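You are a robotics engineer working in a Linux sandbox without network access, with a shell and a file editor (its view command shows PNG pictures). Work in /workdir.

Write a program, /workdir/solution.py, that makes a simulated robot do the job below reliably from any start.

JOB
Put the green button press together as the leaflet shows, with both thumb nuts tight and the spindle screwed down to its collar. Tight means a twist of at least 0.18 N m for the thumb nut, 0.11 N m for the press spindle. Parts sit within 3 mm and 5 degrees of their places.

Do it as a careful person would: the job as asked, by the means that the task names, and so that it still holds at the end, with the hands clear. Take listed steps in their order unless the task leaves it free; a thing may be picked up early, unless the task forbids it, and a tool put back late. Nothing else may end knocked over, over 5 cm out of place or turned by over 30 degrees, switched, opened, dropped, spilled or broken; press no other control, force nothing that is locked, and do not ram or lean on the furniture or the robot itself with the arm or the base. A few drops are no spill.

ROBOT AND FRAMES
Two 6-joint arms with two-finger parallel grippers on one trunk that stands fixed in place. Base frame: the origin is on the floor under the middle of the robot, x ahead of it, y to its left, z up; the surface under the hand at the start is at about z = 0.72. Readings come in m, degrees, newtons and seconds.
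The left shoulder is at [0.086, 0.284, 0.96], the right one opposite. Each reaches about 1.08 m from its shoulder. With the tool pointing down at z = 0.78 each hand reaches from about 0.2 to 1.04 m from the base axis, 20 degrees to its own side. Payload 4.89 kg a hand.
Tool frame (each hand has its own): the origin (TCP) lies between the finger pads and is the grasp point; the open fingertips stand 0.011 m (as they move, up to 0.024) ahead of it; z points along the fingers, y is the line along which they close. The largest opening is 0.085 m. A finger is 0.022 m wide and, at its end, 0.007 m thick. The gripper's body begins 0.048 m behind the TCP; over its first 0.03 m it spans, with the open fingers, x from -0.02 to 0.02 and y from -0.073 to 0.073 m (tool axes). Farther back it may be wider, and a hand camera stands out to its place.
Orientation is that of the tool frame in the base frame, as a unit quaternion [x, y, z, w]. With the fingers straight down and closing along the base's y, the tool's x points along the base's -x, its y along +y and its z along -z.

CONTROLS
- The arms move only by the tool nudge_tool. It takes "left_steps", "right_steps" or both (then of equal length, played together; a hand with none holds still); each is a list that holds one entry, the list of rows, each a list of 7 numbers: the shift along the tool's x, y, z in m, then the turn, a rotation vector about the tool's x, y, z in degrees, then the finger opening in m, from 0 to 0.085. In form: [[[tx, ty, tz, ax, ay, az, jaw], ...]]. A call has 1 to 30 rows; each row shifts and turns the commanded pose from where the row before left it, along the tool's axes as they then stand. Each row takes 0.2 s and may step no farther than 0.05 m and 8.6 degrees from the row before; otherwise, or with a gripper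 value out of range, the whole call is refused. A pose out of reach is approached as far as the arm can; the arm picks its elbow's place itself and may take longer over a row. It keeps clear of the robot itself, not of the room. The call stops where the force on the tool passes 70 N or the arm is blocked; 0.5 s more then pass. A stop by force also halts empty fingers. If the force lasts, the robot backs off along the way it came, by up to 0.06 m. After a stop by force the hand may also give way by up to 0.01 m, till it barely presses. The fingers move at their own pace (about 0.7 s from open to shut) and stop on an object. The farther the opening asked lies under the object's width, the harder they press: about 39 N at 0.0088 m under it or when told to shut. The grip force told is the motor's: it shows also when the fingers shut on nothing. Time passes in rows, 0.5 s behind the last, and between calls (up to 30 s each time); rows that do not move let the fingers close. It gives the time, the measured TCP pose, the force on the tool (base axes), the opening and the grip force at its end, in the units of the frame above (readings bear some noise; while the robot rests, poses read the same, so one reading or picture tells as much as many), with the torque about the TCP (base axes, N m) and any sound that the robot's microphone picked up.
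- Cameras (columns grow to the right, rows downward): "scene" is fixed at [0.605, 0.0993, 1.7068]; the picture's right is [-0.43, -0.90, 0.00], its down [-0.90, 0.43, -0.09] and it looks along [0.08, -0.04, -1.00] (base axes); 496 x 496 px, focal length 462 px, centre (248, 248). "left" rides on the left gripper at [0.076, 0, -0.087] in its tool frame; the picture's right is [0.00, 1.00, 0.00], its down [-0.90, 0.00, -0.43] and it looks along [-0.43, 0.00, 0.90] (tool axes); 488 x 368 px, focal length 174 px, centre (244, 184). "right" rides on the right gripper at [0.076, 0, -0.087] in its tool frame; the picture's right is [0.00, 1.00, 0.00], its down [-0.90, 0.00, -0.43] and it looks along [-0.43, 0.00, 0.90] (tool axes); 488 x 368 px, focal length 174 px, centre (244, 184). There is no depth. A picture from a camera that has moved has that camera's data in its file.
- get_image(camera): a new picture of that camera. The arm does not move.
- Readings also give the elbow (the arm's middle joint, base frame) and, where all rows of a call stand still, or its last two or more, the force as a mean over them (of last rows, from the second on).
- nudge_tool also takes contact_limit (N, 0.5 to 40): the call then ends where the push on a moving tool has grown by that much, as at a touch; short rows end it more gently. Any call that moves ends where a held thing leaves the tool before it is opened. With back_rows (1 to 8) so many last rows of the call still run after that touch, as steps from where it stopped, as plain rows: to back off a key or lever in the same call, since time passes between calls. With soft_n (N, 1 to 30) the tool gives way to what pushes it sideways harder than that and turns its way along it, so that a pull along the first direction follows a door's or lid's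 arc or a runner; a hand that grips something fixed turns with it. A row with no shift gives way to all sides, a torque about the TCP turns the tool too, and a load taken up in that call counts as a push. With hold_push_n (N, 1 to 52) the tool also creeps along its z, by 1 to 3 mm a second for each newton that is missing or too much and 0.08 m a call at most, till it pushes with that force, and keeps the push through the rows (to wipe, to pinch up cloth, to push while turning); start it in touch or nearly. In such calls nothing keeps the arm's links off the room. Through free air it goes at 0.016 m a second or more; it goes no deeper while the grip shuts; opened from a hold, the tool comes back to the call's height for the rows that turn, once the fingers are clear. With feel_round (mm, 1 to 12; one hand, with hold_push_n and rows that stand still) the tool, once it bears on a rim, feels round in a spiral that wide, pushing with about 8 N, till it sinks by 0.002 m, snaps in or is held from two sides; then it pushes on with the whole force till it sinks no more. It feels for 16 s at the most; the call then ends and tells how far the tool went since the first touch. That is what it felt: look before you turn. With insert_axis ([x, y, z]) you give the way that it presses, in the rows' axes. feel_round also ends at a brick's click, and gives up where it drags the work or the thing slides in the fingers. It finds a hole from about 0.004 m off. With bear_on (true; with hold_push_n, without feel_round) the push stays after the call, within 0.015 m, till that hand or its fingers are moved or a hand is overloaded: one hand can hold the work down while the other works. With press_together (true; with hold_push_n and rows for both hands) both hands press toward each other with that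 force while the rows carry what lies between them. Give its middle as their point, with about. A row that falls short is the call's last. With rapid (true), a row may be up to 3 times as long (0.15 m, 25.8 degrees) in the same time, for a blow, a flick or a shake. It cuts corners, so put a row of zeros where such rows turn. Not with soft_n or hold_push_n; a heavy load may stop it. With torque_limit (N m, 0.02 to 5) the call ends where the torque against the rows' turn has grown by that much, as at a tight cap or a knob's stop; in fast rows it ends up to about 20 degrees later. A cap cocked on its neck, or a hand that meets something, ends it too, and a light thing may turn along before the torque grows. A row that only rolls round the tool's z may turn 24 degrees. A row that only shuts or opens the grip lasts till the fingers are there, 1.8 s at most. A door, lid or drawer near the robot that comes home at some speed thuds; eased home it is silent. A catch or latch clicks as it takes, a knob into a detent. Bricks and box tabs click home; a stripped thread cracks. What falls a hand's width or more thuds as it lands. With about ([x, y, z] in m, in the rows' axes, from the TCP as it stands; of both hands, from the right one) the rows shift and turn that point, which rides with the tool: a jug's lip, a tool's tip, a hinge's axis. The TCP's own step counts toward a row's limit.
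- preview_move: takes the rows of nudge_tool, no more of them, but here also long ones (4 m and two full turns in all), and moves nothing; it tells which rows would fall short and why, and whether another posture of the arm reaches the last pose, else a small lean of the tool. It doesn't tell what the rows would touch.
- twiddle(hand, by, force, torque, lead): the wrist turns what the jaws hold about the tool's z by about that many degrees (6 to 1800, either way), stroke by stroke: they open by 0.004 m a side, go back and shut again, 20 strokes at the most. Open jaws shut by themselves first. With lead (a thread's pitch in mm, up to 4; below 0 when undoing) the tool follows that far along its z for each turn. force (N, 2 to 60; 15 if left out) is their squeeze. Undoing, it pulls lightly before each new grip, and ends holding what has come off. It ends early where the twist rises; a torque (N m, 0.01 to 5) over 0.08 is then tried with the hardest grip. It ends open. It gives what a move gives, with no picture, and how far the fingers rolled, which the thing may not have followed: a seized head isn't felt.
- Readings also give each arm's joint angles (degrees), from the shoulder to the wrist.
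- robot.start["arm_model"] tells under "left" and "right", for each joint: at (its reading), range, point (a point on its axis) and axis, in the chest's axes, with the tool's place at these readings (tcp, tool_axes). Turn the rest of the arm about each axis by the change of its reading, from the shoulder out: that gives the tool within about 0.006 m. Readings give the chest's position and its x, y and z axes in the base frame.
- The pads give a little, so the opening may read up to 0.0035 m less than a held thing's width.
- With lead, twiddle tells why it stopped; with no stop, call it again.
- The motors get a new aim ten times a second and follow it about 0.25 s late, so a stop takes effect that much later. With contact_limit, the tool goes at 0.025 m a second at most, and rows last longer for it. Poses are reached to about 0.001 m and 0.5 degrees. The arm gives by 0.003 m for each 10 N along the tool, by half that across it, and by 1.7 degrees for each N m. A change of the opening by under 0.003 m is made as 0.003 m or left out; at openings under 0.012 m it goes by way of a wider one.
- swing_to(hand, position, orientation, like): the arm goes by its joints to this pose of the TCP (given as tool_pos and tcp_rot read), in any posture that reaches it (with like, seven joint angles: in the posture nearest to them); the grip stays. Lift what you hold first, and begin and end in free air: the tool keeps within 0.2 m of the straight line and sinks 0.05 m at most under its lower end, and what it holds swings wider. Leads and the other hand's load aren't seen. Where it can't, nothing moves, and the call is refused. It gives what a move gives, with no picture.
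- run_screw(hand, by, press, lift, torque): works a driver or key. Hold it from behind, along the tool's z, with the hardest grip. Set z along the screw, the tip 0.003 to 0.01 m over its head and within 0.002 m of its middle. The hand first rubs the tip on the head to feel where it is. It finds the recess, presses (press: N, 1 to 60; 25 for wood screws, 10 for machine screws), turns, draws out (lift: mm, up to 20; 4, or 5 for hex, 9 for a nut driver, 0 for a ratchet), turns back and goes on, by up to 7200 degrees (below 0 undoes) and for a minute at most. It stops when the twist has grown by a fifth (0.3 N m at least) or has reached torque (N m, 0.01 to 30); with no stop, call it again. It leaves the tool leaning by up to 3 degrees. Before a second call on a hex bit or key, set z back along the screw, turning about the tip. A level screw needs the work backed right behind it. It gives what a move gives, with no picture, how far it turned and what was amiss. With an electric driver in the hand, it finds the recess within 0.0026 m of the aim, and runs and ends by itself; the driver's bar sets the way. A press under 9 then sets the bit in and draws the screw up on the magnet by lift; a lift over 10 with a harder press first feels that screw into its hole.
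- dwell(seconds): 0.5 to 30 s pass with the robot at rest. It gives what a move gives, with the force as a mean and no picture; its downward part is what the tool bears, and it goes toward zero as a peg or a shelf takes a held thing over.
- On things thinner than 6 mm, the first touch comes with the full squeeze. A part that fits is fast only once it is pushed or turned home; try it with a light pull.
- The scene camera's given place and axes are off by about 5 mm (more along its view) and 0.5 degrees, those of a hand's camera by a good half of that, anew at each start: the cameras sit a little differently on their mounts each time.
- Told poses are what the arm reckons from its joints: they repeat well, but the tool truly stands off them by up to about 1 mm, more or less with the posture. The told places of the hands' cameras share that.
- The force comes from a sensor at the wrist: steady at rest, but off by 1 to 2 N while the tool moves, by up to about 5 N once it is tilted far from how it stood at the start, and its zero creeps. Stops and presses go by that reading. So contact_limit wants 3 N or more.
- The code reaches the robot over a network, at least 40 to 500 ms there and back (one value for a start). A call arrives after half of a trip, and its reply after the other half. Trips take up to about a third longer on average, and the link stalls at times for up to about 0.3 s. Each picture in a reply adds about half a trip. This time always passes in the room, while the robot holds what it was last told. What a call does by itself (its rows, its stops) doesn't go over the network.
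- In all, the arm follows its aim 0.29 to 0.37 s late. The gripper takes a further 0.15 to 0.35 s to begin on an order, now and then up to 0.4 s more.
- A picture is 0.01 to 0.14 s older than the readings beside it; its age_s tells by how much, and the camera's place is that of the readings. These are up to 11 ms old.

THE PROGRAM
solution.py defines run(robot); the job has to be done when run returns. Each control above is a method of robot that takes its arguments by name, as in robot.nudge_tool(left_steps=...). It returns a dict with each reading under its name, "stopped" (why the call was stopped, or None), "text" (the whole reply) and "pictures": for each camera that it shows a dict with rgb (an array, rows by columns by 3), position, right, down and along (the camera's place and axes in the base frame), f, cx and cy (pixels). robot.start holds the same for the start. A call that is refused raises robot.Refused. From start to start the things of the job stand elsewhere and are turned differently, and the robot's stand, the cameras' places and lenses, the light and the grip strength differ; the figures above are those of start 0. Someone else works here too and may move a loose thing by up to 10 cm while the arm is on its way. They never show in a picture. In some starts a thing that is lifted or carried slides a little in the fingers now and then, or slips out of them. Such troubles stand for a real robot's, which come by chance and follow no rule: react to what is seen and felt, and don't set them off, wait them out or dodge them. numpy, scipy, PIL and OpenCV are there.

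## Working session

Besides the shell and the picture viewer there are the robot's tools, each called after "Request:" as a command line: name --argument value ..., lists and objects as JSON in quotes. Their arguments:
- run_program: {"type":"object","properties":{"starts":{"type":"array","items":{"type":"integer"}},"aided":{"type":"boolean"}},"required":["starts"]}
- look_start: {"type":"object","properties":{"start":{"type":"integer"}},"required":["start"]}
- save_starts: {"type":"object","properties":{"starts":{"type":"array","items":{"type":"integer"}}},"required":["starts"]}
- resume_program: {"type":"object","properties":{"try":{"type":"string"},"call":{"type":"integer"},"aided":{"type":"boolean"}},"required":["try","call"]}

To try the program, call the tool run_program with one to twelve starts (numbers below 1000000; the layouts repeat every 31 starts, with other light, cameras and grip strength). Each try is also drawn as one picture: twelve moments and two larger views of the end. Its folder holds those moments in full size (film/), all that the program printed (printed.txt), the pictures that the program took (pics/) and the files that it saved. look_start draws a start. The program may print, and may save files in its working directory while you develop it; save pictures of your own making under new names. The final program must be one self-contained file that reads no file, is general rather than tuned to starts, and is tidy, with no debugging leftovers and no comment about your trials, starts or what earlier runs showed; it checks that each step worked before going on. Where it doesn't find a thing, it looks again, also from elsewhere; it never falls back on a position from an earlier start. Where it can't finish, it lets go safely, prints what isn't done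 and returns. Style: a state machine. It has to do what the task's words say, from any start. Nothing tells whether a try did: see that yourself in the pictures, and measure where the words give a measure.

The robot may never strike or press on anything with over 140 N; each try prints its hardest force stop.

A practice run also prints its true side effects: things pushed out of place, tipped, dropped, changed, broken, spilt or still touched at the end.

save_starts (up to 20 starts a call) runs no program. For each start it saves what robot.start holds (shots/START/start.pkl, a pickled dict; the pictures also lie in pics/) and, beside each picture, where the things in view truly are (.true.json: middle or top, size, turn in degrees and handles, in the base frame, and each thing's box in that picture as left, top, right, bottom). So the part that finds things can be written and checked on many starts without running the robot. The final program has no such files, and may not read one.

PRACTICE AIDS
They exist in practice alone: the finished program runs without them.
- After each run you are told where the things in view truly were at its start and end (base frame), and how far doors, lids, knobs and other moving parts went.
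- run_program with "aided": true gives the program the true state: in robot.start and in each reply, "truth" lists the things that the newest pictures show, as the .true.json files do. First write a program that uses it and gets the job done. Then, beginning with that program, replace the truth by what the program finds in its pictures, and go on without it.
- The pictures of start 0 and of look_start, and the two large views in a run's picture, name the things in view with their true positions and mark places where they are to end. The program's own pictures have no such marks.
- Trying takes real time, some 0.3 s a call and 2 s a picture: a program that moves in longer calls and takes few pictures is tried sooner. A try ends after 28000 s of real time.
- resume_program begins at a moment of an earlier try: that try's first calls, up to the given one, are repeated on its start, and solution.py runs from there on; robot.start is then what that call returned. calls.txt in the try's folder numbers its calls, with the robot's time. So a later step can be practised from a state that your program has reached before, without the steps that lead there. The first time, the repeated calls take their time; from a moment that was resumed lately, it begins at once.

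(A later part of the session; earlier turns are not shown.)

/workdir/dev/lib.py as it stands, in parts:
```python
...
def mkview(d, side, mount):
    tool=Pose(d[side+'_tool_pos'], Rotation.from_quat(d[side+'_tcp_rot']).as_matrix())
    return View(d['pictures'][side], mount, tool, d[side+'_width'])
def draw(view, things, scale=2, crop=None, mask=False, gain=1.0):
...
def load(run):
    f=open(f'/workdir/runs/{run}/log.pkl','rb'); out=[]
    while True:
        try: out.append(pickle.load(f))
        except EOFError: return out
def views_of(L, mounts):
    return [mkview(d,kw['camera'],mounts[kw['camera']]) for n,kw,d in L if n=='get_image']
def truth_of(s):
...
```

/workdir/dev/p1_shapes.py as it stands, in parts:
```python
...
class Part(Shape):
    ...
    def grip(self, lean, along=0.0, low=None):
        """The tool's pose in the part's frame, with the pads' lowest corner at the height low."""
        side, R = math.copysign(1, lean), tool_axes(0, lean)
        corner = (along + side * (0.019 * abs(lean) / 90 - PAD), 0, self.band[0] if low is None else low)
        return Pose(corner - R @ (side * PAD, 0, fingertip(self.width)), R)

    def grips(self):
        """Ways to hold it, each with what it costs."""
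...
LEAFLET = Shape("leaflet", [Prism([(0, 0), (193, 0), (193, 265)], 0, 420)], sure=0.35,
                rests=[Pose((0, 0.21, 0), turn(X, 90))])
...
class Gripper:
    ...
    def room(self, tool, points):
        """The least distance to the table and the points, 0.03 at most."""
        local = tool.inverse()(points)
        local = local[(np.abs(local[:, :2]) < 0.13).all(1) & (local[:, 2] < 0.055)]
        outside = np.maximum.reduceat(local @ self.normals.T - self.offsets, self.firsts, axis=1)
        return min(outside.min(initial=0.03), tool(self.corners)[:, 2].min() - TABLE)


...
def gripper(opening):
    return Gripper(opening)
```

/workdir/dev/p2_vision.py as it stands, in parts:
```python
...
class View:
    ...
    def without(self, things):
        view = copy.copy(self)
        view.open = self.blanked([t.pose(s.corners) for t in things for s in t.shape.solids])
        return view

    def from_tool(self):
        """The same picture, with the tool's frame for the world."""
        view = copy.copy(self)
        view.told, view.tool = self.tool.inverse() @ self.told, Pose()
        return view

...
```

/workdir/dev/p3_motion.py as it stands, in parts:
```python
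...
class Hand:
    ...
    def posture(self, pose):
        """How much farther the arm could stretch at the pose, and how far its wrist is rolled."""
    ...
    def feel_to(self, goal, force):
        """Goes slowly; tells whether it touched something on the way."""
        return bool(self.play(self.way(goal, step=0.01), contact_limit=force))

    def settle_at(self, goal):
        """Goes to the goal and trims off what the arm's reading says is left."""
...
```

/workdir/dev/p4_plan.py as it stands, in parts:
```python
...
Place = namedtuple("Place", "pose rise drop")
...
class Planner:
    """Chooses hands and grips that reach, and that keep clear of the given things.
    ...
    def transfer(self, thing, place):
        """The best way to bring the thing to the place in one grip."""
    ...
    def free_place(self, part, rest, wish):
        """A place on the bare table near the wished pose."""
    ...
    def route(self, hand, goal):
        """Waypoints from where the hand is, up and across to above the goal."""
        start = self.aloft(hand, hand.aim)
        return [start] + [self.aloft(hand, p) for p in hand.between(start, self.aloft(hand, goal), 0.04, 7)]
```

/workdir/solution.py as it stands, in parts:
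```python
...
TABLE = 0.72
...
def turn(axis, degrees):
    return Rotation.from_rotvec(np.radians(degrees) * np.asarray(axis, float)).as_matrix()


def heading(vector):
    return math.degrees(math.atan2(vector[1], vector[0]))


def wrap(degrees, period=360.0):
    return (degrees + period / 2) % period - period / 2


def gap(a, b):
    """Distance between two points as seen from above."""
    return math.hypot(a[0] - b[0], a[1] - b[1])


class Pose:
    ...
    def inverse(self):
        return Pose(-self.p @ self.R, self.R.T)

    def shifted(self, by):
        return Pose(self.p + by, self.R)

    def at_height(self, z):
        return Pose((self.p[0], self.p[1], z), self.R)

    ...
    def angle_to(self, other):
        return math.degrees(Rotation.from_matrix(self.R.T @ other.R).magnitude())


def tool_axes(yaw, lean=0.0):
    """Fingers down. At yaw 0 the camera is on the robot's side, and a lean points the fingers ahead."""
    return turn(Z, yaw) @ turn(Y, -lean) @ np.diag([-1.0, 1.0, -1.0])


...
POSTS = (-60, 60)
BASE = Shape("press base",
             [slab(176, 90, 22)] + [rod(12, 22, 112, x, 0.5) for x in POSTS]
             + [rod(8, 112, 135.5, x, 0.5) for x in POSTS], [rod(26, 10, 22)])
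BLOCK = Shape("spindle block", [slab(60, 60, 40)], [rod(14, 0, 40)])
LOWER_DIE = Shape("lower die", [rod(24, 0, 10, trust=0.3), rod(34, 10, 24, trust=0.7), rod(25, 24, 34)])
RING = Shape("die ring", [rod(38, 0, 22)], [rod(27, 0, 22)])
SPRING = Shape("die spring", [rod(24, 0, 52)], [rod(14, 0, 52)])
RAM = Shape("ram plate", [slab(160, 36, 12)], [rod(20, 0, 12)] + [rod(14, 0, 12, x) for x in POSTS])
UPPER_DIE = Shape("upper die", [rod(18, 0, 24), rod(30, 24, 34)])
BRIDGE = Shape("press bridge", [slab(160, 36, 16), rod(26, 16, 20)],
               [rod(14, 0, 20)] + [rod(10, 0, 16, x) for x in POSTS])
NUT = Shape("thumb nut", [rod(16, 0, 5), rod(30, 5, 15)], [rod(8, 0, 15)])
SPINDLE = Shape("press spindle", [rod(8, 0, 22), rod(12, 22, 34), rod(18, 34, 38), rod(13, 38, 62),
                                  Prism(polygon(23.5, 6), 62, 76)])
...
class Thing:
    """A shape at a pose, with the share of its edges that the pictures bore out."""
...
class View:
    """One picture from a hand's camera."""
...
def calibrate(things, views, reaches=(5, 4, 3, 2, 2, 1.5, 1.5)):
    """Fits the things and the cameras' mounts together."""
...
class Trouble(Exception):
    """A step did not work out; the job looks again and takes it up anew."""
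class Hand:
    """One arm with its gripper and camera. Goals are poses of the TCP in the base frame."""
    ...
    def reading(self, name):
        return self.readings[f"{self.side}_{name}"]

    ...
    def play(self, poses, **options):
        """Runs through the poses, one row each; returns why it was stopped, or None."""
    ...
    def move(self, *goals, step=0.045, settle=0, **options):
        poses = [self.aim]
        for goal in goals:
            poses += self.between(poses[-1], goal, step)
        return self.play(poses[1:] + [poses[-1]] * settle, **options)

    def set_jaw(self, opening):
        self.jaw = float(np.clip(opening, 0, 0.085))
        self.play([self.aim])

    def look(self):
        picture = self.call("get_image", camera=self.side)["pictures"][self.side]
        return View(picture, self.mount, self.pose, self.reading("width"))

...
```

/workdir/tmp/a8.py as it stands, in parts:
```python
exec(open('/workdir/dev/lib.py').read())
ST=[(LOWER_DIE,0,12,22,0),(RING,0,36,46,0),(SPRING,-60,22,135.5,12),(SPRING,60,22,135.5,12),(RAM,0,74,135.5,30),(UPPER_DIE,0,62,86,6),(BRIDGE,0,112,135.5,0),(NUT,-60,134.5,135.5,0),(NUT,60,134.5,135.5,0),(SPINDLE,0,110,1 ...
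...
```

```bash
cd /workdir/dev
cat > p5_job.py <<'EOF'


# ---------------------------------------------------------------- the job

class Step:
    """Where a part goes: along the base, and the heights (mm) of its underside.

    It meets the press at entry and is home at home. A threaded part is set down at start and then turned
    down at pitch, to the given twist. A plain part may be let go up to drop above its home.
    """

    def __init__(self, part, along, entry, home, drop=0, start=None, pitch=0, twist=0, host=None):
        self.part, self.host, self.twist = part, host, twist
        self.along, self.entry, self.home, self.drop, self.pitch = np.array([along, entry, home, drop, pitch]) / 1000
        self.start = self.home if start is None else start / 1000


STEPS = [Step(LOWER_DIE, 0, 22, 12),
         Step(RING, 0, 46, 36, host=LOWER_DIE),
         *[Step(SPRING, x, 135.5, 22, drop=12) for x in POSTS],
         Step(RAM, 0, 135.5, 74, drop=30),
         Step(UPPER_DIE, 0, 86, 62, drop=6, host=RAM),
         Step(BRIDGE, 0, 135.5, 112),
         *[Step(NUT, x, 135.5, 128, start=134.5, pitch=1.25, twist=0.27) for x in POSTS],
         Step(SPINDLE, 0, 132, 98, start=110, pitch=1.5, twist=0.2, host=BRIDGE)]

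FIRST_LOOKS = [(0.72, 0.19, -20, 12), (0.6, 0.1, 0, 0), (0.8, 0.3, -40, 15), (0.5, 0.3, 0, 0)]
SURVEY = [(-0.14, 0.17, 0, 0), (0.07, 0.19, 0, 15), (0, 0.01, -90, 0), (-0.01, 0, 50, 0)]
WIDER_SURVEY = [(-0.2, 0.03, 0, 0), (-0.1, 0.3, 0, 0), (0.12, 0.3, 0, 25), (0.12, 0.08, 0, 25), (0, 0.15, 90, 0)]
IN_HAND = np.array([2e-3, 2e-4, 2e-3, 0.005, 0.06, 0.005])
ON_PRESS = np.array([1.5e-3, 1.5e-3, 2e-3, 0.02, 0.02, 0.02])


class Job:
    """The state machine. Each state is a method that returns the next state, or None at the end."""

    def __init__(self, robot):
        self.robot, readings = robot, dict(robot.start)
        self.hands = [Hand(robot, readings, side) for side in ("left", "right")]
        self.hand = self.hands[0]
        self.views = [View(robot.start["pictures"][h.side], h.mount, h.pose, OPEN) for h in self.hands]
        self.base, self.bench = None, None
        self.fixtures, self.loose, self.mounted = [], [], []
        self.thing, self.plan, self.place = None, None, None
        self.setbacks = 0

    def run(self):
        state = self.find_base
        while state:
            try:
                state = state()
            except (Trouble, self.robot.Refused) as trouble:
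                print(f"{state.__name__}: {trouble}")
                self.setbacks += 1
                state = None if state == self.give_up else self.recover if self.setbacks <= 8 else self.give_up

    # What is known, and moves that many states share.

    @property
    def step(self):
        return STEPS[len(self.mounted)]

    def known(self, but=None):
        return [t for t in [self.base, *self.fixtures, *self.mounted, *self.loose] if t and t is not but]

    def planner(self, but=None):
        return Planner(self.hands, self.known(but))

    def missing(self):
        parts = [step.part for step in STEPS[len(self.mounted):]]
        for thing in self.loose:
            parts.remove(thing.shape)
        return parts

    def seat(self, step, height):
        """The pose of a step's part at a height, centred on the part that takes it."""
        pose = self.base.pose @ Pose((step.along, 0, height))
        host = next((t for t in self.mounted if t.shape is step.host), None)
        return Pose((*host.pose.p[:2], pose.p[2]), pose.R) if host else pose

    def use(self, hand):
        """Makes room for a hand by parking the other one."""
        for other in self.hands:
            if other is not hand:
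                self.park(other)
        self.hand = hand

    def park(self, hand):
        if gap(hand.aim.p, hand.rest.p) > 0.01:
            hand.move(*self.planner().route(hand, hand.rest))

    def look_from(self, pose):
        hand = self.hand
        if not hand.load:
            hand.jaw = OPEN
        hand.move(*self.planner().route(hand, pose))
        return hand.look()

    def look_round(self, spots):
        """Pictures from both hands, at spots (ahead, aside, yaw, lean) about the base."""
        views = []
        for hand in sorted(self.hands, key=lambda h: h is not self.hand):
            self.use(hand)
            views += [self.look_from(self.bench @ Pose((ahead, hand.sign * aside, 0.19),
                                                       tool_axes(hand.sign * yaw, lean)))
                      for ahead, aside, yaw, lean in spots]
        return views

    def look_aside(self, pose):
        """Pictures from beside a pose and from over it."""
        back, side = (turn(Z, heading(pose.R[:, 1]) + a)[:, 0] for a in (-90, 0))
        side *= math.copysign(1, side @ (self.hand.shoulder - pose.p))
        return [self.look_from(pose.shifted(0.04 * back + 0.06 * side)), self.look_from(pose)]

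    def follow_press(self, views):
        """Finds the base anew, near where it was, and takes the mounted parts along."""
        held = [Thing(self.hand.load.shape, v.tool @ self.hand.load.pose) for v in views if self.hand.load]
        if held:
            views = [v.without([t]) for v, t in zip(views, held)]
        base = fit(BASE, self.base.pose, views, self.known(self.base), reaches=(5, 3, 2, 1.5, 1.5))
        if base.match < 0.4:
            found = search([BASE], views, [], self.base.pose.p, 0.13, blur=1.0)
            if not found:
                raise Trouble("the base is not where it was")
            base = found[0]
            if base.pose.angle_to(self.base.pose) > 90:
                base.pose = base.pose @ Pose(R=turn(Z, 180))
        shift = base.pose @ self.base.pose.inverse()
        for thing in self.mounted:
            thing.pose = shift @ thing.pose
        self.base.pose, self.base.match = base.pose, base.match

    def back_off(self, height):
        """Straight up, as far as the arm reaches."""
        hand = self.hand
        poses = [hand.aim.shifted(h * Z) for h in np.arange(height, 0, -0.005)]
        hand.move(next((p for p in poses if hand.posture(p)[0] > 0.002), hand.aim))

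    def let_go(self, rise):
        part, self.hand.load = self.hand.load.shape, None
        self.hand.set_jaw(part.width + Planner.PLAY)
        self.back_off(rise)

    # The states.

    def find_base(self):
        for x, y, yaw, lean in FIRST_LOOKS:
            for hand in self.hands:
                hand.move(Pose((x, hand.sign * max(y, 0.19), TABLE + 0.31), tool_axes(hand.sign * yaw, lean)))
                self.views.append(hand.look())
            found = search([BASE], self.views, [], (0.75, 0), 0.33, blur=1.5)
            if found:
                self.base = found[0]
                self.bench = Pose(self.base.pose.p, turn(Z, wrap(heading(self.base.pose.R[:, 1]), 180)))
                self.fixtures = search([LEAFLET] * 2, self.views, [], self.bench.p, 0.7, cell=0.005)
                return self.survey
        print("The press base was not found.")
        return self.give_up

    def survey(self):
        views = self.look_round(SURVEY)
        calibrate([self.base], views)
        if fit(BASE, self.base.pose, views).match < 0.55:
            self.base, self.views = None, views
            raise Trouble("what was taken for the base is not it")
        self.fixtures = search([LEAFLET] * 2, self.views + views, [self.base], self.bench.p, 0.7, cell=0.005)
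        found = search([BLOCK] + self.missing(), self.views[2:] + views, self.known(), self.bench.p, 0.42)
        calibrate([self.base] + [t for t in found if t.match > 0.65], views, reaches=(2, 1.5, 1.5))
        self.fixtures += [t for t in found if t.shape is BLOCK]
        self.loose = [t for t in found if t.shape is not BLOCK]
        return self.choose

    def seek(self):
        """Looks for the missing parts all over the table, however they may lie."""
        views = []
        for spots in (SURVEY, WIDER_SURVEY):
            views += self.look_round(spots)
            self.follow_press(views)
            self.loose += search(self.missing(), views, self.known(), self.bench.p, 0.48, fallen=True)
            if any(t.shape is self.step.part for t in self.loose):
                return self.choose
        self.loose = []
        raise Trouble(f"the {self.step.part.name} was not found")

    def choose(self):
        """Plans the next step: straight to the press, or else by way of a better place on the table."""
        if len(self.mounted) == len(STEPS):
            return self.finish
        step = self.step
        things = [t for t in self.loose if t.shape is step.part]
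        if not things:
            return self.seek
        for places, (thing, self.target) in itertools.product((self.on_press, self.on_table), zip(things, things)):
            planner = self.planner(thing)
            for place in places(thing):
                plan = planner.transfer(thing, place)
                if plan:
                    self.thing, self.plan, self.place = thing, plan, place
                    self.to_press = places == self.on_press
                    return self.approach
        self.loose.remove(things[0])
        raise Trouble(f"no hand can take the {step.part.name} where it lies")

    def on_press(self, thing):
        step = self.step
        return [Place(self.seat(step, step.start), step.entry - step.start + 0.008, step.drop)]

    def on_table(self, thing):
        part, planner = thing.shape, self.planner(thing)
        for rest in part.rests[:2]:
            for yaw in (180, 135, 225, 90, 270):
                place = planner.free_place(part, rest, self.bench @ Pose((-0.19, 0, 0), turn(Z, yaw)))
                if place:
                    yield place

    def approach(self):
        """Looks at the part from right above its grip: it may have been moved."""
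        thing, pick = self.thing, self.plan.pick
        self.use(self.plan.hand)
        hand = self.hand
        hand.jaw = OPEN
        over = pick.tool.shifted(pick.rise * Z)
        if gripper(OPEN).room(over, self.planner().points) < 0.01:
            hand.jaw = pick.opening
        views = [self.look_from(over)]
        hand.jaw = max(pick.opening, 0.085 if gripper(OPEN).room(over, self.planner().points) > 0.01 else 0)
        hand.settle_at(over)
        views.append(hand.look())
        others = self.known(thing)
        seen = fit(thing.shape, thing.pose, views, others, reaches=(4, 3, 2, 1.5, 1.5))
        if seen.match < 0.8 * thing.shape.sure:
            self.back_off(0.06)
            self.loose.remove(thing)
            views += self.look_aside(over.shifted(0.1 * Z))
            self.loose += search([thing.shape], views, others, thing.middle, 0.14, fallen=True)
            self.setbacks += 0.25
            return self.choose
        shift = seen.pose @ thing.pose.inverse()
        thing.pose, thing.match = seen.pose, seen.match
        if not thing.shape.round or abs(thing.pose.R[2, 2]) < 0.9:
            pick = pick._replace(tool=shift @ pick.tool, part=shift @ pick.part)
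        else:
            by = seen.pose.p - pick.part.p
            pick = pick._replace(tool=pick.tool.shifted(by * (1, 1, 0)), part=pick.part.shifted(by * (1, 1, 0)))
        self.plan = self.plan._replace(pick=pick)
        return self.grasp

    def grasp(self):
        hand, thing, pick = self.hand, self.thing, self.plan.pick
        hand.set_jaw(pick.opening)
        hand.settle_at(pick.tool.shifted(pick.rise * Z))
        if hand.feel_to(pick.tool, 10) and hand.pose.p[2] > pick.tool.p[2] + 0.002:
            raise Trouble(f"something is in the way of the {thing.shape.name}")
        hand.set_jaw(0)
        if not hand.grips(thing.shape):
            raise Trouble(f"the jaws missed the {thing.shape.name}")
        held = hand.pose.inverse() @ pick.part
        hand.load = Thing(thing.shape, Pose((held.p[0], 0, held.p[2]), self.plan.grip.R.T))
        self.loose.remove(thing)
        self.back_off(pick.rise)
        return self.carry if self.to_press else self.set_down

    def carry(self):
        """Brings the part over the press, and sees how both truly stand."""
        hand, load, put = self.hand, self.hand.load, self.plan.put
        views = self.look_aside(put.tool.shifted(put.rise * Z))
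        held = fit(load.shape, load.pose, [v.from_tool() for v in views], freedom=IN_HAND, reaches=(6, 4, 2, 1.5, 1.5))
        self.held = held
        self.follow_press(views)
        put = self.planner().put(hand, load.pose.inverse(), load.shape, self.on_press(load)[0])
        if not put:
            raise Trouble(f"the {load.shape.name} cannot reach its seat as it is held")
        self.plan = self.plan._replace(put=put)
        return self.insert

    def insert(self):
        hand, step, put = self.hand, self.step, self.plan.put
        over = put.tool.shifted(put.rise * Z)
        hand.move(*self.planner().route(hand, over))
        hand.settle_at(over)
        felt, height = 0, math.inf
        for _ in range(8):
            hand.feel_to(hand.aim.at_height(put.tool.p[2] - 0.002), 4)
            before, height = height, hand.pose.p[2]
            if height < put.tool.p[2] + 0.0025:
                break
            if height > before - 0.001:
                felt += 1
                if felt > 2:
                    break
                hand.play([hand.aim] * 2, hold_push_n=8, feel_round=4, insert_axis=[*map(float, -hand.aim.R[2])])
        if hand.pose.p[2] > put.tool.p[2] + 0.0025:
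            raise Trouble(f"the {step.part.name} does not go in")
        self.thing = Thing(step.part, self.seat(step, step.start))
        if step.pitch:
            self.thing.pose = Pose((*(hand.pose @ hand.load.pose).p[:2], self.thing.pose.p[2]), self.thing.pose.R)
            self.let_go(0.02)
            return self.tighten
        self.let_go(put.rise)
        return self.check

    def tighten(self):
        step, thing = self.step, self.thing
        self.loose.append(thing)
        stroke = self.planner(thing).stroke(thing)
        if not stroke:
            raise Trouble(f"no hand can turn the {step.part.name}")
        self.use(stroke.hand)
        hand, width = self.hand, step.part.width

        def tool(angle, sunk):
            return Pose(thing.pose.p - sunk * Z, turn(Z, stroke.yaw - angle)) @ stroke.grip

        self.follow_press(self.look_aside(tool(0, -0.03)))
        thing.pose = self.seat(step, step.start)
        hand.jaw = width + Planner.PLAY
        hand.settle_at(tool(0, -0.03))
        if hand.feel_to(tool(0, 0), 10):
            raise Trouble(f"something is in the way of the {step.part.name}")
        turned, depth, angles = 0, step.start - step.home, np.arange(7.5, stroke.sweep + 1, 7.5)
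        while turned < 360 * depth / step.pitch + 1000:
            sunk = min(depth, step.pitch * turned / 360)
            hand.set_jaw(width - 0.005)
            start = hand.pose
            tight = hand.play([tool(a, sunk + step.pitch * a / 360) for a in angles], torque_limit=step.twist)
            turned += hand.pose.angle_to(start)
            twist = hand.reading("moment")[2]
            hand.set_jaw(width + 0.008)
            if tight:
                break
            hand.play([tool(a, sunk + step.pitch * stroke.sweep / 360) for a in [*angles[-2::-1], 0]])
        print(step.part.name, "turned", round(turned), "twist", twist)
        self.back_off(0.03)
        self.loose.remove(thing)
        return self.check

    def check(self):
        """Looks whether the part sits in its place."""
        step, hand = self.step, self.hand
        seat = self.seat(step, step.home)
        self.mounted.append(Thing(step.part, seat))
        views = self.look_aside(hand.aim)
        self.follow_press(views)
        thing = self.mounted[-1]
        self.checked = [fit(step.part, thing.pose.shifted(h * Z), views, self.known(thing), ON_PRESS)
                        for h in (0, step.entry - step.home)]
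        self.setbacks = 0
        return self.choose

    def set_down(self):
        hand, load = self.hand, self.hand.load
        planner = self.planner()
        puts = (planner.put(hand, load.pose.inverse(), load.shape, place) for place in [self.place, *self.on_table(load)]
                if place.pose.p[2] < TABLE + 0.1 and not place.drop and place.rise == Planner.LIFT)
        put = next((p for p in puts if p), None)
        if not put:
            raise Trouble(f"there is no room to set the {load.shape.name} down")
        hand.move(*planner.route(hand, put.tool), put.tool.shifted(0.02 * Z))
        hand.feel_to(put.tool.shifted(-0.006 * Z), 5)
        self.loose.append(Thing(load.shape, put.part))
        self.let_go(put.rise)
        return self.choose

    def recover(self):
        return self.give_up

    def finish(self):
        for hand in self.hands:
            self.park(hand)
        print("The press is put together.")

    def give_up(self):
        print("Not done:", ", ".join(step.part.name for step in STEPS[len(self.mounted):]))


def run(robot):
    Job(robot).run()
EOF
cat > spy.py <<'EOF'


# ---- development only: log of all calls
import pickle as _pickle, time as _time, traceback as _tb
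_log = open('log.txt', 'w')
def _say(*a): print(*a, file=_log, flush=True)
def _v(x, k=1000): return '(' + ' '.join(f'{v*k:.1f}' for v in np.ravel(x)) + ')'
class _Spy:
    def __init__(s, robot):
        s.robot, s.start, s.Refused = robot, robot.start, robot.Refused
        s.last = dict(robot.start); s.f = open('log.pkl', 'wb'); s.n = 0
        s.dump('start', {}, robot.start)
    def dump(s, name, kw, r):
        d = dict(s.last); d['pictures'] = {k: dict(p, rgb=cv2.imencode('.png', np.asarray(p['rgb']))[1]) for k, p in r.get('pictures', {}).items()}
        _pickle.dump((name, kw, d), s.f); s.f.flush()
    def __getattr__(s, name):
        def call(**kw):
            r = getattr(s.robot, name)(**kw); s.n += 1
            s.last.update(r); s.dump(name, kw, r)
            opts = {k: v for k, v in kw.items() if not k.endswith('_steps') and k != 'insert_axis'}
            if name != 'get_image':
                h = 'left' if 'left_steps' in kw or kw.get('hand') == 'left' else 'right'
                snd = [l for l in r['text'].split('\n') if 'sound' in l.lower() or 'heard' in l.lower()]
                _say(f"    {s.n} t{r['time_s']:.0f} {h[0]} {len(kw.get(h+'_steps', [[]])[0])} {opts or ''} p{_v(r[h+'_tool_pos'])} F{_v(r[h+'_contact_force'],1)} M{np.round(r[h+'_moment'],2).tolist()} w{r[h+'_width']*1000:.1f}", (r['stopped'] or '')[:110], *snd)
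            return r
        return call
def _wrap(name):
    f = getattr(Job, name)
    def g(self):
        _say(f'== {name} call {self.robot.n} step {len(self.mounted)}')
        _pickle.dump(('state', name, dict(n=self.robot.n, things=[(t.shape.name, t.pose.p, t.pose.R, t.match) for t in self.known()], mounts=[h.mount.error for h in self.hands],
            load=self.hand.load and (self.hand.load.shape.name, self.hand.load.pose.p, self.hand.load.pose.R), mounted=len(self.mounted))), self.robot.f)
        try: return f(self)
        except Exception as e:
            _say('!! ', name, repr(e)); raise
    g.__name__ = name; setattr(Job, name, g)
for _n in 'find_base survey seek choose approach grasp carry insert tighten check set_down recover finish give_up'.split():
    if hasattr(Job, _n): _wrap(_n)
_fit = fit
def fit(shape, pose, views, *a, **k):
    t = _fit(shape, pose, views, *a, **k)
    import sys
    who = sys._getframe(1).f_code.co_name
    if who == '<listcomp>' or who == '<genexpr>': who = sys._getframe(2).f_code.co_name
    if who != 'search':
        _say(f'  fit[{who}] {shape.name} m{t.match:.2f} at{_v(t.middle)} d{_v(t.middle - pose(shape.height/2*Z))} r{_v(Rotation.from_matrix(t.pose.R @ pose.R.T).as_rotvec(degrees=True),1)}')
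    return t
_search = search
def search(shapes, *a, **k):
    f = _search(shapes, *a, **k)
    _say('  search', len(shapes), ' '.join(f'{t.shape.name}:{t.match:.2f}{_v(t.middle)}' for t in f))
    return f
_run = run
def run(robot):
    try: _run(_Spy(robot))
    except Exception: _say(_tb.format_exc()); print(_tb.format_exc()[-600:])
EOF
cat > build.sh <<'EOF'
#!/bin/sh
cd /workdir/dev; cat p[0-9]_*.py > /workdir/tmp/clean.py; python3 -m pyflakes /workdir/tmp/clean.py 2>/dev/null
if [ "$1" = final ]; then cp /workdir/tmp/clean.py ../solution.py; else cat /workdir/tmp/clean.py spy.py $1 > ../solution.py; fi
python3 -m py_compile ../solution.py; wc -l /workdir/tmp/clean.py
EOF
chmod +x build.sh; ./build.sh
python3 - <<'EOF'
s=open('/workdir/dev/lib.py').read()
s=s.replace("        try: out.append(pickle.load(f))\n        except EOFError: return out","""        try: e=pickle.load(f)
        except (EOFError,pickle.UnpicklingError): return out
        for p in e[2].get('pictures',{}).values():
            if np.ndim(p['rgb'])<3: p['rgb']=cv2.imdecode(p['rgb'],1)
        out.append(e)""")
open('/workdir/dev/lib.py','w').write(s)
EOF
```

```text
1195 /workdir/tmp/clean.py
```

Request:
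run_program --starts '[0,1,2]'

```text
start 0: the program ran to its end; ended at 973 s after 436 calls; force stops 0; side effects: none; picture: runs/012_start0/film.png
truly, at the start (base frame, m): lower die middle [0.739, -0.137, 0.737], turned 42.0 degrees; die ring middle [0.644, 0.135, 0.731], turned -59.0 degrees; die spring middle [0.683, 0.302, 0.746], turned 93.0 degrees; die spring middle [0.646, 0.219, 0.746], turned -175.0 degrees; ram plate middle [0.794, 0.283, 0.726], turned -91.0 degrees; upper die middle [0.616, 0.052, 0.737], turned -95.0 degrees; press bridge middle [0.917, 0.165, 0.73], turned 114.0 degrees; thumb nut middle [0.897, -0.154, 0.727], turned 64.0 degrees; thumb nut middle [0.615, -0.137, 0.727], turned 125.0 degrees; press spindle middle [0.707, 0.03, 0.736], turned -30.0 degrees; large flower button middle [0.705, -0.319, 0.724], turned 106.0 degrees; large flower button middle [0.789, -0.321, 0.724], turned -125.0 degrees; brooch back middle [0.69, -0.44, 0.735], turned -95.0 degrees; large flower button middle [0.876, -0.32, 0.724], turned 4.0 degrees; spindle block middle [0.875, -0.055, 0.74], turned -90.0 degrees; press base middle [0.785, 0.075, 0.788], turned -90.0 degrees
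truly, at the end (base frame, m): lower die middle [0.785, 0.074, 0.749], turned 87.0 degrees; die ring middle [0.785, 0.074, 0.767], turned -89.0 degrees; die spring middle [0.786, 0.134, 0.768], turned 80.0 degrees; die spring middle [0.785, 0.014, 0.768], turned 173.0 degrees; ram plate middle [0.785, 0.074, 0.8], turned 90.0 degrees; upper die middle [0.785, 0.075, 0.799], turned -94.0 degrees; press bridge middle [0.786, 0.074, 0.842], turned 90.0 degrees; thumb nut middle [0.785, 0.015, 0.855], turned -177.0 degrees; thumb nut middle [0.785, 0.135, 0.855], turned -96.0 degrees; press spindle middle [0.786, 0.074, 0.856], turned -111.0 degrees; brooch back middle [0.69, -0.44, 0.735], turned -95.0 degrees; brooch back middle [0.69, -0.505, 0.735], turned 4.0 degrees; brooch back middle [0.69, -0.57, 0.735], turned 103.0 degrees; large flower button middle [0.705, -0.319, 0.724], turned 106.0 degrees
thumb nut turned 2037 twist -0.14
thumb nut turned 2044 twist -0.12
press spindle turned 1438 twist 0.07
The press is put together.

start 1: the program ran to its end; ended at 390 s after 196 calls; force stops 0; side effects: none; picture: runs/012_start1/film.png
truly, at the start (base frame, m): lower die middle [0.764, -0.231, 0.737], turned 99.0 degrees; die ring middle [0.742, -0.129, 0.731], turned 96.0 degrees; die spring middle [0.574, 0.175, 0.746], turned 59.0 degrees; die spring middle [0.639, -0.055, 0.746], turned 84.0 degrees; ram plate middle [0.633, 0.272, 0.726], turned -24.0 degrees; upper die middle [0.865, -0.228, 0.737], turned 43.0 degrees; press bridge middle [0.809, 0.251, 0.73], turned 139.0 degrees; thumb nut middle [0.58, -0.1, 0.727], turned 167.0 degrees; thumb nut middle [0.756, -0.297, 0.727], turned 152.0 degrees; press spindle middle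 [0.867, -0.003, 0.736], turned 66.0 degrees; large flower button middle [0.655, -0.369, 0.724], turned 106.0 degrees; spindle block middle [0.825, -0.105, 0.74], turned -90.0 degrees; press base middle [0.735, 0.025, 0.788], turned -90.0 degrees; large flower button middle [0.739, -0.371, 0.724], turned -125.0 degrees
truly, at the end (base frame, m): lower die middle [0.735, 0.025, 0.749], turned 159.0 degrees; die ring middle [0.735, 0.024, 0.767], turned 125.0 degrees; die spring middle [0.735, -0.035, 0.768], turned 46.0 degrees; die spring middle [0.735, 0.084, 0.768], turned 95.0 degrees; ram plate middle [0.735, 0.025, 0.8], turned -90.0 degrees; upper die middle [0.735, 0.025, 0.799], turned 75.0 degrees; press bridge middle [0.731, 0.242, 0.73], turned 138.0 degrees; thumb nut middle [0.58, -0.1, 0.727], turned 167.0 degrees; thumb nut middle [0.756, -0.297, 0.727], turned 152.0 degrees; press spindle middle [0.867, -0.003, 0.736], turned 66.0 degrees; press base middle [0.735, 0.025, 0.788], turned -90.0 degrees; press leaflet middle [1.026, 0.066, 0.853], turned -89.0 degrees; spindle block middle [0.825, -0.105, 0.74], turned -90.0 degrees; brooch back middle [0.64, -0.49, 0.735], turned -95.0 degrees; brooch back middle [0.64, -0.555, 0.735], turned 4.0 degrees; large flower button middle [0.655, -0.369, 0.724], turned 106.0 degrees
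grasp: the jaws missed the press bridge
Not done: press bridge, thumb nut, thumb nut, press spindle

start 2: the program ran to its end; ended at 47 s after 22 calls; force stops 0; side effects: none; picture: runs/012_start2/film.png
truly, at the start (base frame, m): lower die middle [0.642, -0.076, 0.737], turned 123.0 degrees; die ring middle [0.746, -0.269, 0.731], turned 100.0 degrees; die spring middle [0.832, -0.129, 0.746], turned 54.0 degrees; die spring middle [0.648, 0.013, 0.746], turned 146.0 degrees; ram plate middle [0.714, 0.131, 0.726], turned -106.0 degrees; upper die middle [0.584, -0.228, 0.737], turned 112.0 degrees; press bridge middle [0.798, 0.15, 0.73], turned 94.0 degrees; thumb nut middle [0.847, -0.352, 0.727], turned 97.0 degrees; thumb nut middle [0.835, -0.065, 0.727], turned -148.0 degrees; press spindle middle [0.477, -0.248, 0.736], turned -78.0 degrees; large flower button middle [0.655, -0.469, 0.724], turned 106.0 degrees; large flower button middle [0.739, -0.471, 0.724], turned -125.0 degrees; spindle block middle [0.825, -0.205, 0.74], turned -90.0 degrees; large flower button middle [0.826, -0.47, 0.724], turned 4.0 degrees; press base middle [0.735, -0.075, 0.788], turned -90.0 degrees; brooch back middle [0.64, -0.59, 0.735], turned -95.0 degrees
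truly, at the end (base frame, m): lower die middle [0.642, -0.076, 0.737], turned 123.0 degrees; die ring middle [0.746, -0.269, 0.731], turned 100.0 degrees; die spring middle [0.832, -0.129, 0.746], turned 54.0 degrees; die spring middle [0.648, 0.013, 0.746], turned 146.0 degrees; ram plate middle [0.714, 0.131, 0.726], turned -106.0 degrees; upper die middle [0.584, -0.228, 0.737], turned 112.0 degrees; press bridge middle [0.798, 0.15, 0.73], turned 94.0 degrees; thumb nut middle [0.847, -0.352, 0.727], turned 97.0 degrees; thumb nut middle [0.835, -0.065, 0.727], turned -148.0 degrees; press spindle middle [0.477, -0.248, 0.736], turned -78.0 degrees; press base middle [0.735, -0.075, 0.788], turned -90.0 degrees; spindle block middle [0.825, -0.205, 0.74], turned -90.0 degrees; press leaflet middle [1.016, -0.061, 0.853], turned -91.0 degrees; large flower button middle [0.739, -0.471, 0.724], turned -125.0 degrees; large flower button middle [0.655, -0.469, 0.724], turned 106.0 degrees
train(hand, r)) for r in reaches), key=lambda r: r.cost):
                 ~~~~~~^^^^^^^^^^^^^^^^^^^^^^^^^^^^^^^^^^^^^^^^^^^^^^^^^^^^^^^^^^^^^^^^^^^^^^^^^^^^^^^^^^^^^^^^^
  File "solution.py", line 737, in <genexpr>
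    for reach in sorted((r._replace(cost=r.cost + self.strain(hand, r)) for r in reaches), key=lambda r: r.cost):
                                                  ~~~~~~~~~~~^^^^^^^^^
  File "solution.py", line 713, in strain
    tilt = math.degrees(math.acos(min(1, -reach.tool.R[2, 2])))
                        ~~~~~~~~~^^^^^^^^^^^^^^^^^^^^^^^^^^^^^
ValueError: math domain error
```

```bash
cd /workdir/runs/012_start0; grep -v "^    [0-9]* t[0-9]* [lr] [0-9]*  p.*[0-9] $" log.txt | grep -v "== \(choose\|grasp\|approach\)" | cut -c1-175 | sed 's/contact_limit/cl/; s/hold_push_n/hp/' | awk 'NR<=118' | grep -v "{'cl': 10}.*[0-9] $"
```

```text
== find_base call 0 step 0
  search 1 press base:0.63(786.7 73.1 787.7)
  search 2 leaflet:0.68(988.3 80.3 720.0) leaflet:0.54(979.0 -477.6 720.0)
== survey call 4 step 0
  fit[survey] press base m0.74 at(785.2 74.5 787.7) d(0.0 -0.0 -0.0) r(0.0 -0.0 -0.0)
  search 2 leaflet:0.72(986.2 84.5 720.0) leaflet:0.75(975.9 -506.1 720.0)
  search 11 press bridge:0.82(916.9 164.8 730.0) ram plate:0.80(794.7 283.1 726.0) thumb nut:0.77(897.2 -153.7 727.5) spindle block:0.77(875.4 -55.4 740.0) upper die:0.76(616.
  fit[approach] lower die m0.44 at(739.7 -137.3 736.8) d(0.5 0.1 0.0) r(0.0 -0.0 -0.0)
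== carry call 34 step 0
  fit[carry] lower die m0.60 at(0.6 -0.3 18.2) d(0.5 -0.3 -1.2) r(-0.1 -1.9 -0.0)
  fit[follow_press] press base m0.70 at(785.5 74.2 787.8) d(0.3 -0.2 0.0) r(0.0 -0.0 -0.2)
== insert call 38 step 0
    42 t91 r 3 {'cl': 4} p(785.5 74.5 768.5) F(-0.2 0.8 0.5) M[0.0, -0.02, -0.01] w33.7 stopped in row 3 (right hand): the force on the tool changed by as much as w
== check call 44 step 0
  fit[follow_press] press base m0.63 at(785.4 74.6 787.8) d(-0.0 0.4 0.0) r(-0.0 -0.0 0.1)
  fit[check] lower die m0.48 at(785.6 74.2 749.0) d(0.2 -0.4 0.3) r(-0.2 0.5 0.0)
  fit[check] lower die m0.41 at(784.6 73.9 753.8) d(-0.8 -0.7 -4.9) r(0.1 0.4 -0.0)
  fit[approach] die ring m0.80 at(643.9 135.5 730.7) d(-0.5 0.2 -0.0) r(-0.0 -0.0 0.0)
== carry call 60 step 1
  fit[carry] die ring m0.71 at(-1.0 0.2 16.7) d(-0.5 0.2 0.6) r(0.0 -1.8 0.0)
  fit[follow_press] press base m0.72 at(785.1 74.7 787.8) d(-0.4 0.1 -0.0) r(-0.0 -0.0 0.1)
== insert call 64 step 1
    69 t135 l 3 {'cl': 4} p(784.1 74.6 783.4) F(0.0 0.2 0.5) M[-0.02, 0.03, 0.0] w36.7 stopped in row 3 (left hand): the force on the tool changed by as much as was
== check call 71 step 1
  fit[follow_press] press base m0.69 at(785.2 74.8 787.8) d(0.2 0.1 -0.0) r(-0.0 -0.0 0.0)
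  fit[check] die ring m0.69 at(784.6 74.5 766.5) d(-0.6 -0.3 -0.3) r(0.1 -0.6 0.0)
  fit[check] die ring m0.43 at(785.0 75.1 771.8) d(-0.2 0.3 -4.9) r(0.0 0.2 -0.0)
  fit[approach] die spring m0.80 at(645.8 219.2 746.0) d(0.0 -0.1 0.0) r(0.0 -0.0 -0.0)
== carry call 87 step 2
  fit[carry] die spring m0.77 at(0.9 0.1 32.3) d(1.4 0.1 -1.0) r(0.0 -0.1 -0.0)
  fit[follow_press] press base m0.71 at(785.1 74.7 787.8) d(-0.1 -0.1 0.0) r(0.0 -0.0 -0.0)
== insert call 91 step 2
    95 t177 l 12 {'cl': 4} p(785.0 14.1 811.9) F(-0.2 -0.3 -0.2) M[0.06, -0.04, 0.01] w24.1 
== check call 97 step 2
  fit[follow_press] press base m0.70 at(785.2 74.6 787.8) d(0.1 -0.1 -0.0) r(-0.0 -0.0 -0.0)
  fit[check] die spring m0.68 at(785.1 14.8 768.6) d(-0.1 0.2 0.6) r(-0.0 -0.2 -0.0)
  fit[check] die spring m0.07 at(784.6 14.4 880.5) d(-0.7 -0.2 -1.0) r(-0.4 0.2 0.0)
  fit[approach] die spring m0.80 at(683.3 302.2 746.0) d(0.3 -0.2 0.0) r(-0.0 -0.0 -0.0)
== carry call 111 step 3
  fit[carry] die spring m0.79 at(0.4 0.0 32.2) d(1.0 0.0 -1.1) r(0.0 -0.2 0.0)
  fit[follow_press] press base m0.69 at(785.2 74.8 787.8) d(-0.0 0.2 0.0) r(-0.0 -0.0 0.1)
== insert call 115 step 3
    120 t218 l 12 {'cl': 4} p(785.0 134.4 810.5) F(0.0 0.5 -0.3) M[-0.05, 0.06, 0.0] w24.1 
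== check call 122 step 3
  fit[follow_press] press base m0.70 at(785.1 75.0 787.8) d(-0.2 0.2 0.0) r(-0.0 -0.0 -0.1)
  fit[check] die spring m0.72 at(785.5 134.9 768.4) d(0.5 -0.1 0.4) r(-0.3 0.2 0.0)
  fit[check] die spring m0.04 at(785.1 135.4 880.7) d(0.1 0.4 -0.8) r(-0.0 -0.0 -0.0)
  fit[approach] ram plate m0.90 at(794.9 283.1 726.0) d(0.2 -0.1 0.0) r(0.0 -0.0 0.0)
== carry call 136 step 4
  fit[carry] ram plate m0.77 at(0.0 0.2 19.2) d(0.4 0.2 -0.7) r(0.0 0.6 -0.1)
  fit[follow_press] press base m0.67 at(785.2 74.7 787.8) d(0.1 -0.4 -0.0) r(0.0 -0.0 0.1)
== insert call 141 step 4
    146 t264 l 8 {'cl': 4} p(785.5 75.1 820.1) F(0.3 0.3 -1.5) M[-0.04, 0.03, 0.0] w36.0 stopped in row 8 (left hand): the force on the tool changed by as much as w
== check call 148 step 4
  fit[follow_press] press base m0.64 at(785.2 74.9 787.8) d(-0.0 0.2 -0.0) r(-0.0 -0.0 -0.1)
  fit[check] ram plate m0.79 at(785.8 74.8 800.3) d(0.7 -0.0 0.3) r(-0.2 -0.7 0.1)
  fit[check] ram plate m0.08 at(786.1 75.3 862.2) d(0.9 0.4 0.7) r(0.1 -0.1 -0.2)
  fit[approach] upper die m0.83 at(615.9 51.8 736.7) d(-0.5 0.5 -0.0) r(-0.0 -0.0 0.0)
== carry call 165 step 5
  fit[carry] upper die m0.67 at(-0.2 0.0 28.0) d(0.3 0.0 -0.5) r(-0.0 -0.4 -0.0)
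  fit[follow_press] press base m0.59 at(784.7 74.9 787.8) d(-0.4 0.0 -0.0) r(-0.0 -0.0 -0.0)
== insert call 169 step 5
    173 t304 l 3 {'cl': 4} p(784.5 75.2 831.7) F(0.1 0.0 -0.9) M[0.01, 0.01, 0.01] w29.6 
== check call 175 step 5
  fit[follow_press] press base m0.55 at(784.7 74.8 787.8) d(-0.0 -0.1 -0.0) r(-0.0 0.0 -0.2)
  fit[check] upper die m0.75 at(784.8 74.8 798.5) d(0.1 0.0 -0.3) r(-0.0 0.3 0.0)
  fit[check] upper die m0.07 at(783.8 75.3 822.5) d(-0.9 0.5 -0.3) r(-0.1 -0.1 0.0)
  fit[approach] press bridge m0.83 at(917.0 165.4 730.0) d(-0.0 0.5 0.0) r(-0.0 -0.0 0.0)
== carry call 192 step 6
  fit[carry] press bridge m0.71 at(0.6 0.3 16.5) d(-0.1 0.3 0.4) r(0.0 0.4 0.0)
  fit[follow_press] press base m0.56 at(785.4 75.0 787.8) d(0.7 0.2 -0.0) r(-0.0 -0.0 0.5)
== insert call 196 step 6
    199 t342 l 4 {'cl': 4} p(785.6 74.1 881.1) F(-0.2 -0.3 -3.4) M[0.05, -0.04, -0.01] w36.0 stopped in row 3 (left hand): the force on the tool changed by as much 
    200 t344 l 3 {'cl': 4} p(785.4 74.1 858.3) F(0.3 -0.7 -2.6) M[0.11, 0.05, 0.0] w36.0 stopped in row 3 (left hand): the force on the tool changed by as much as w
== check call 202 step 6
  fit[follow_press] press base m0.71 at(785.2 75.0 787.8) d(-0.2 0.0 -0.0) r(0.0 -0.0 -0.4)
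  fit[check] press bridge m0.81 at(786.2 74.9 841.6) d(1.0 -0.2 -0.4) r(-0.4 -0.3 0.3)
  fit[check] press bridge m0.20 at(783.2 75.1 866.5) d(-2.0 0.1 1.0) r(0.6 -0.7 0.7)
  fit[approach] thumb nut m0.67 at(897.8 -153.8 727.5) d(0.4 0.0 0.0) r(0.0 -0.0 -0.0)
== carry call 217 step 7
  fit[carry] thumb nut m0.85 at(-0.4 -0.1 20.8) d(-0.3 -0.1 0.2) r(-0.0 -0.5 -0.0)
  fit[follow_press] press base m0.58 at(784.9 74.3 787.8) d(-0.3 -0.7 -0.0) r(-0.0 0.0 -0.1)
== insert call 221 step 7
    224 t382 r 2 {'cl': 4} p(785.1 14.6 883.2) F(-0.4 -0.3 0.4) M[0.03, -0.15, 0.0] w29.2 stopped in row 2 (right hand): the force on the tool changed by as much as
== tighten call 226 step 7
  fit[follow_press] press base m0.72 at(785.1 74.7 787.8) d(0.2 0.4 -0.0) r(-0.0 -0.0 0.1)
    237 t412 l 24 {'torque_limit': 0.27} p(785.2 14.7 881.6) F(-0.6 -0.1 -2.3) M[0.01, -0.06, 0.0] w28.9 
    241 t427 l 24 {'torque_limit': 0.27} p(784.9 14.5 881.6) F(-1.6 -3.0 0.2) M[0.07, -0.02, 0.02] w28.9 
    245 t442 l 24 {'torque_limit': 0.27} p(785.0 14.8 881.6) F(0.1 0.3 -2.5) M[-0.03, 0.0, 0.01] w28.9 
    249 t457 l 24 {'torque_limit': 0.27} p(784.9 14.4 881.7) F(-1.7 -2.2 0.2) M[-0.04, -0.02, 0.03] w28.9 
    253 t471 l 24 {'torque_limit': 0.27} p(784.9 14.5 882.0) F(-0.3 -0.1 -0.2) M[0.05, -0.02, 0.03] w28.9 
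    257 t485 l 24 {'torque_limit': 0.27} p(784.9 14.3 881.8) F(-1.4 -2.9 -0.1) M[-0.02, -0.03, 0.02] w28.9 
    261 t499 l 24 {'torque_limit': 0.27} p(784.8 14.7 882.2) F(-0.5 0.0 -0.5) M[0.04, -0.06, 0.02] w28.9 
    265 t513 l 24 {'torque_limit': 0.27} p(784.8 14.5 881.9) F(-0.8 -2.6 -0.5) M[-0.02, 0.0, 0.03] w28.9 
    269 t527 l 24 {'torque_limit': 0.27} p(784.8 14.7 882.0) F(-0.4 0.3 -0.3) M[0.0, -0.03, 0.03] w28.9 
    273 t541 l 24 {'torque_limit': 0.27} p(784.8 14.5 881.7) F(-1.6 -2.3 -0.7) M[-0.04, -0.03, 0.01] w28.9 
    277 t555 l 24 {'torque_limit': 0.27} p(784.9 14.4 882.1) F(-1.5 -2.6 -0.4) M[-0.03, -0.03, 0.02] w28.9 
    281 t566 l 24 {'torque_limit': 0.27} p(785.3 15.0 882.2) F(-0.1 0.4 -0.4) M[-0.03, -0.04, -0.14] w29.2 stopped in row 9 (left hand): the torque grew by the amount asked; t
== check call 283 step 7
  fit[follow_press] press base m0.65 at(784.7 74.7 787.8) d(-0.4 0.0 -0.0) r(-0.0 -0.0 0.1)
  fit[check] thumb nut m0.66 at(784.9 14.8 855.7) d(0.1 0.0 0.2) r(-0.0 0.3 0.0)
  fit[check] thumb nut m0.52 at(784.5 14.8 856.7) d(-0.2 0.0 -6.3) r(-0.0 0.5 0.0)
  fit[approach] thumb nut m0.72 at(615.2 -136.8 727.5) d(-0.2 0.5 -0.0) r(0.0 0.0 0.0)
== carry call 298 step 8
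  fit[carry] thumb nut m0.80 at(-0.8 0.0 20.8) d(-0.7 0.0 0.5) r(-0.0 0.8 0.0)
  fit[follow_press] press base m0.70 at(785.1 74.6 787.8) d(0.4 -0.2 -0.0) r(-0.0 -0.0 -0.2)
== insert call 302 step 8
    307 t606 l 2 {'cl': 4} p(785.2 134.8 882.8) F(-0.3 0.5 0.2) M[-0.03, 0.01, -0.01] w29.9 stopped in row 2 (left hand): the force on the tool changed by as much a
```

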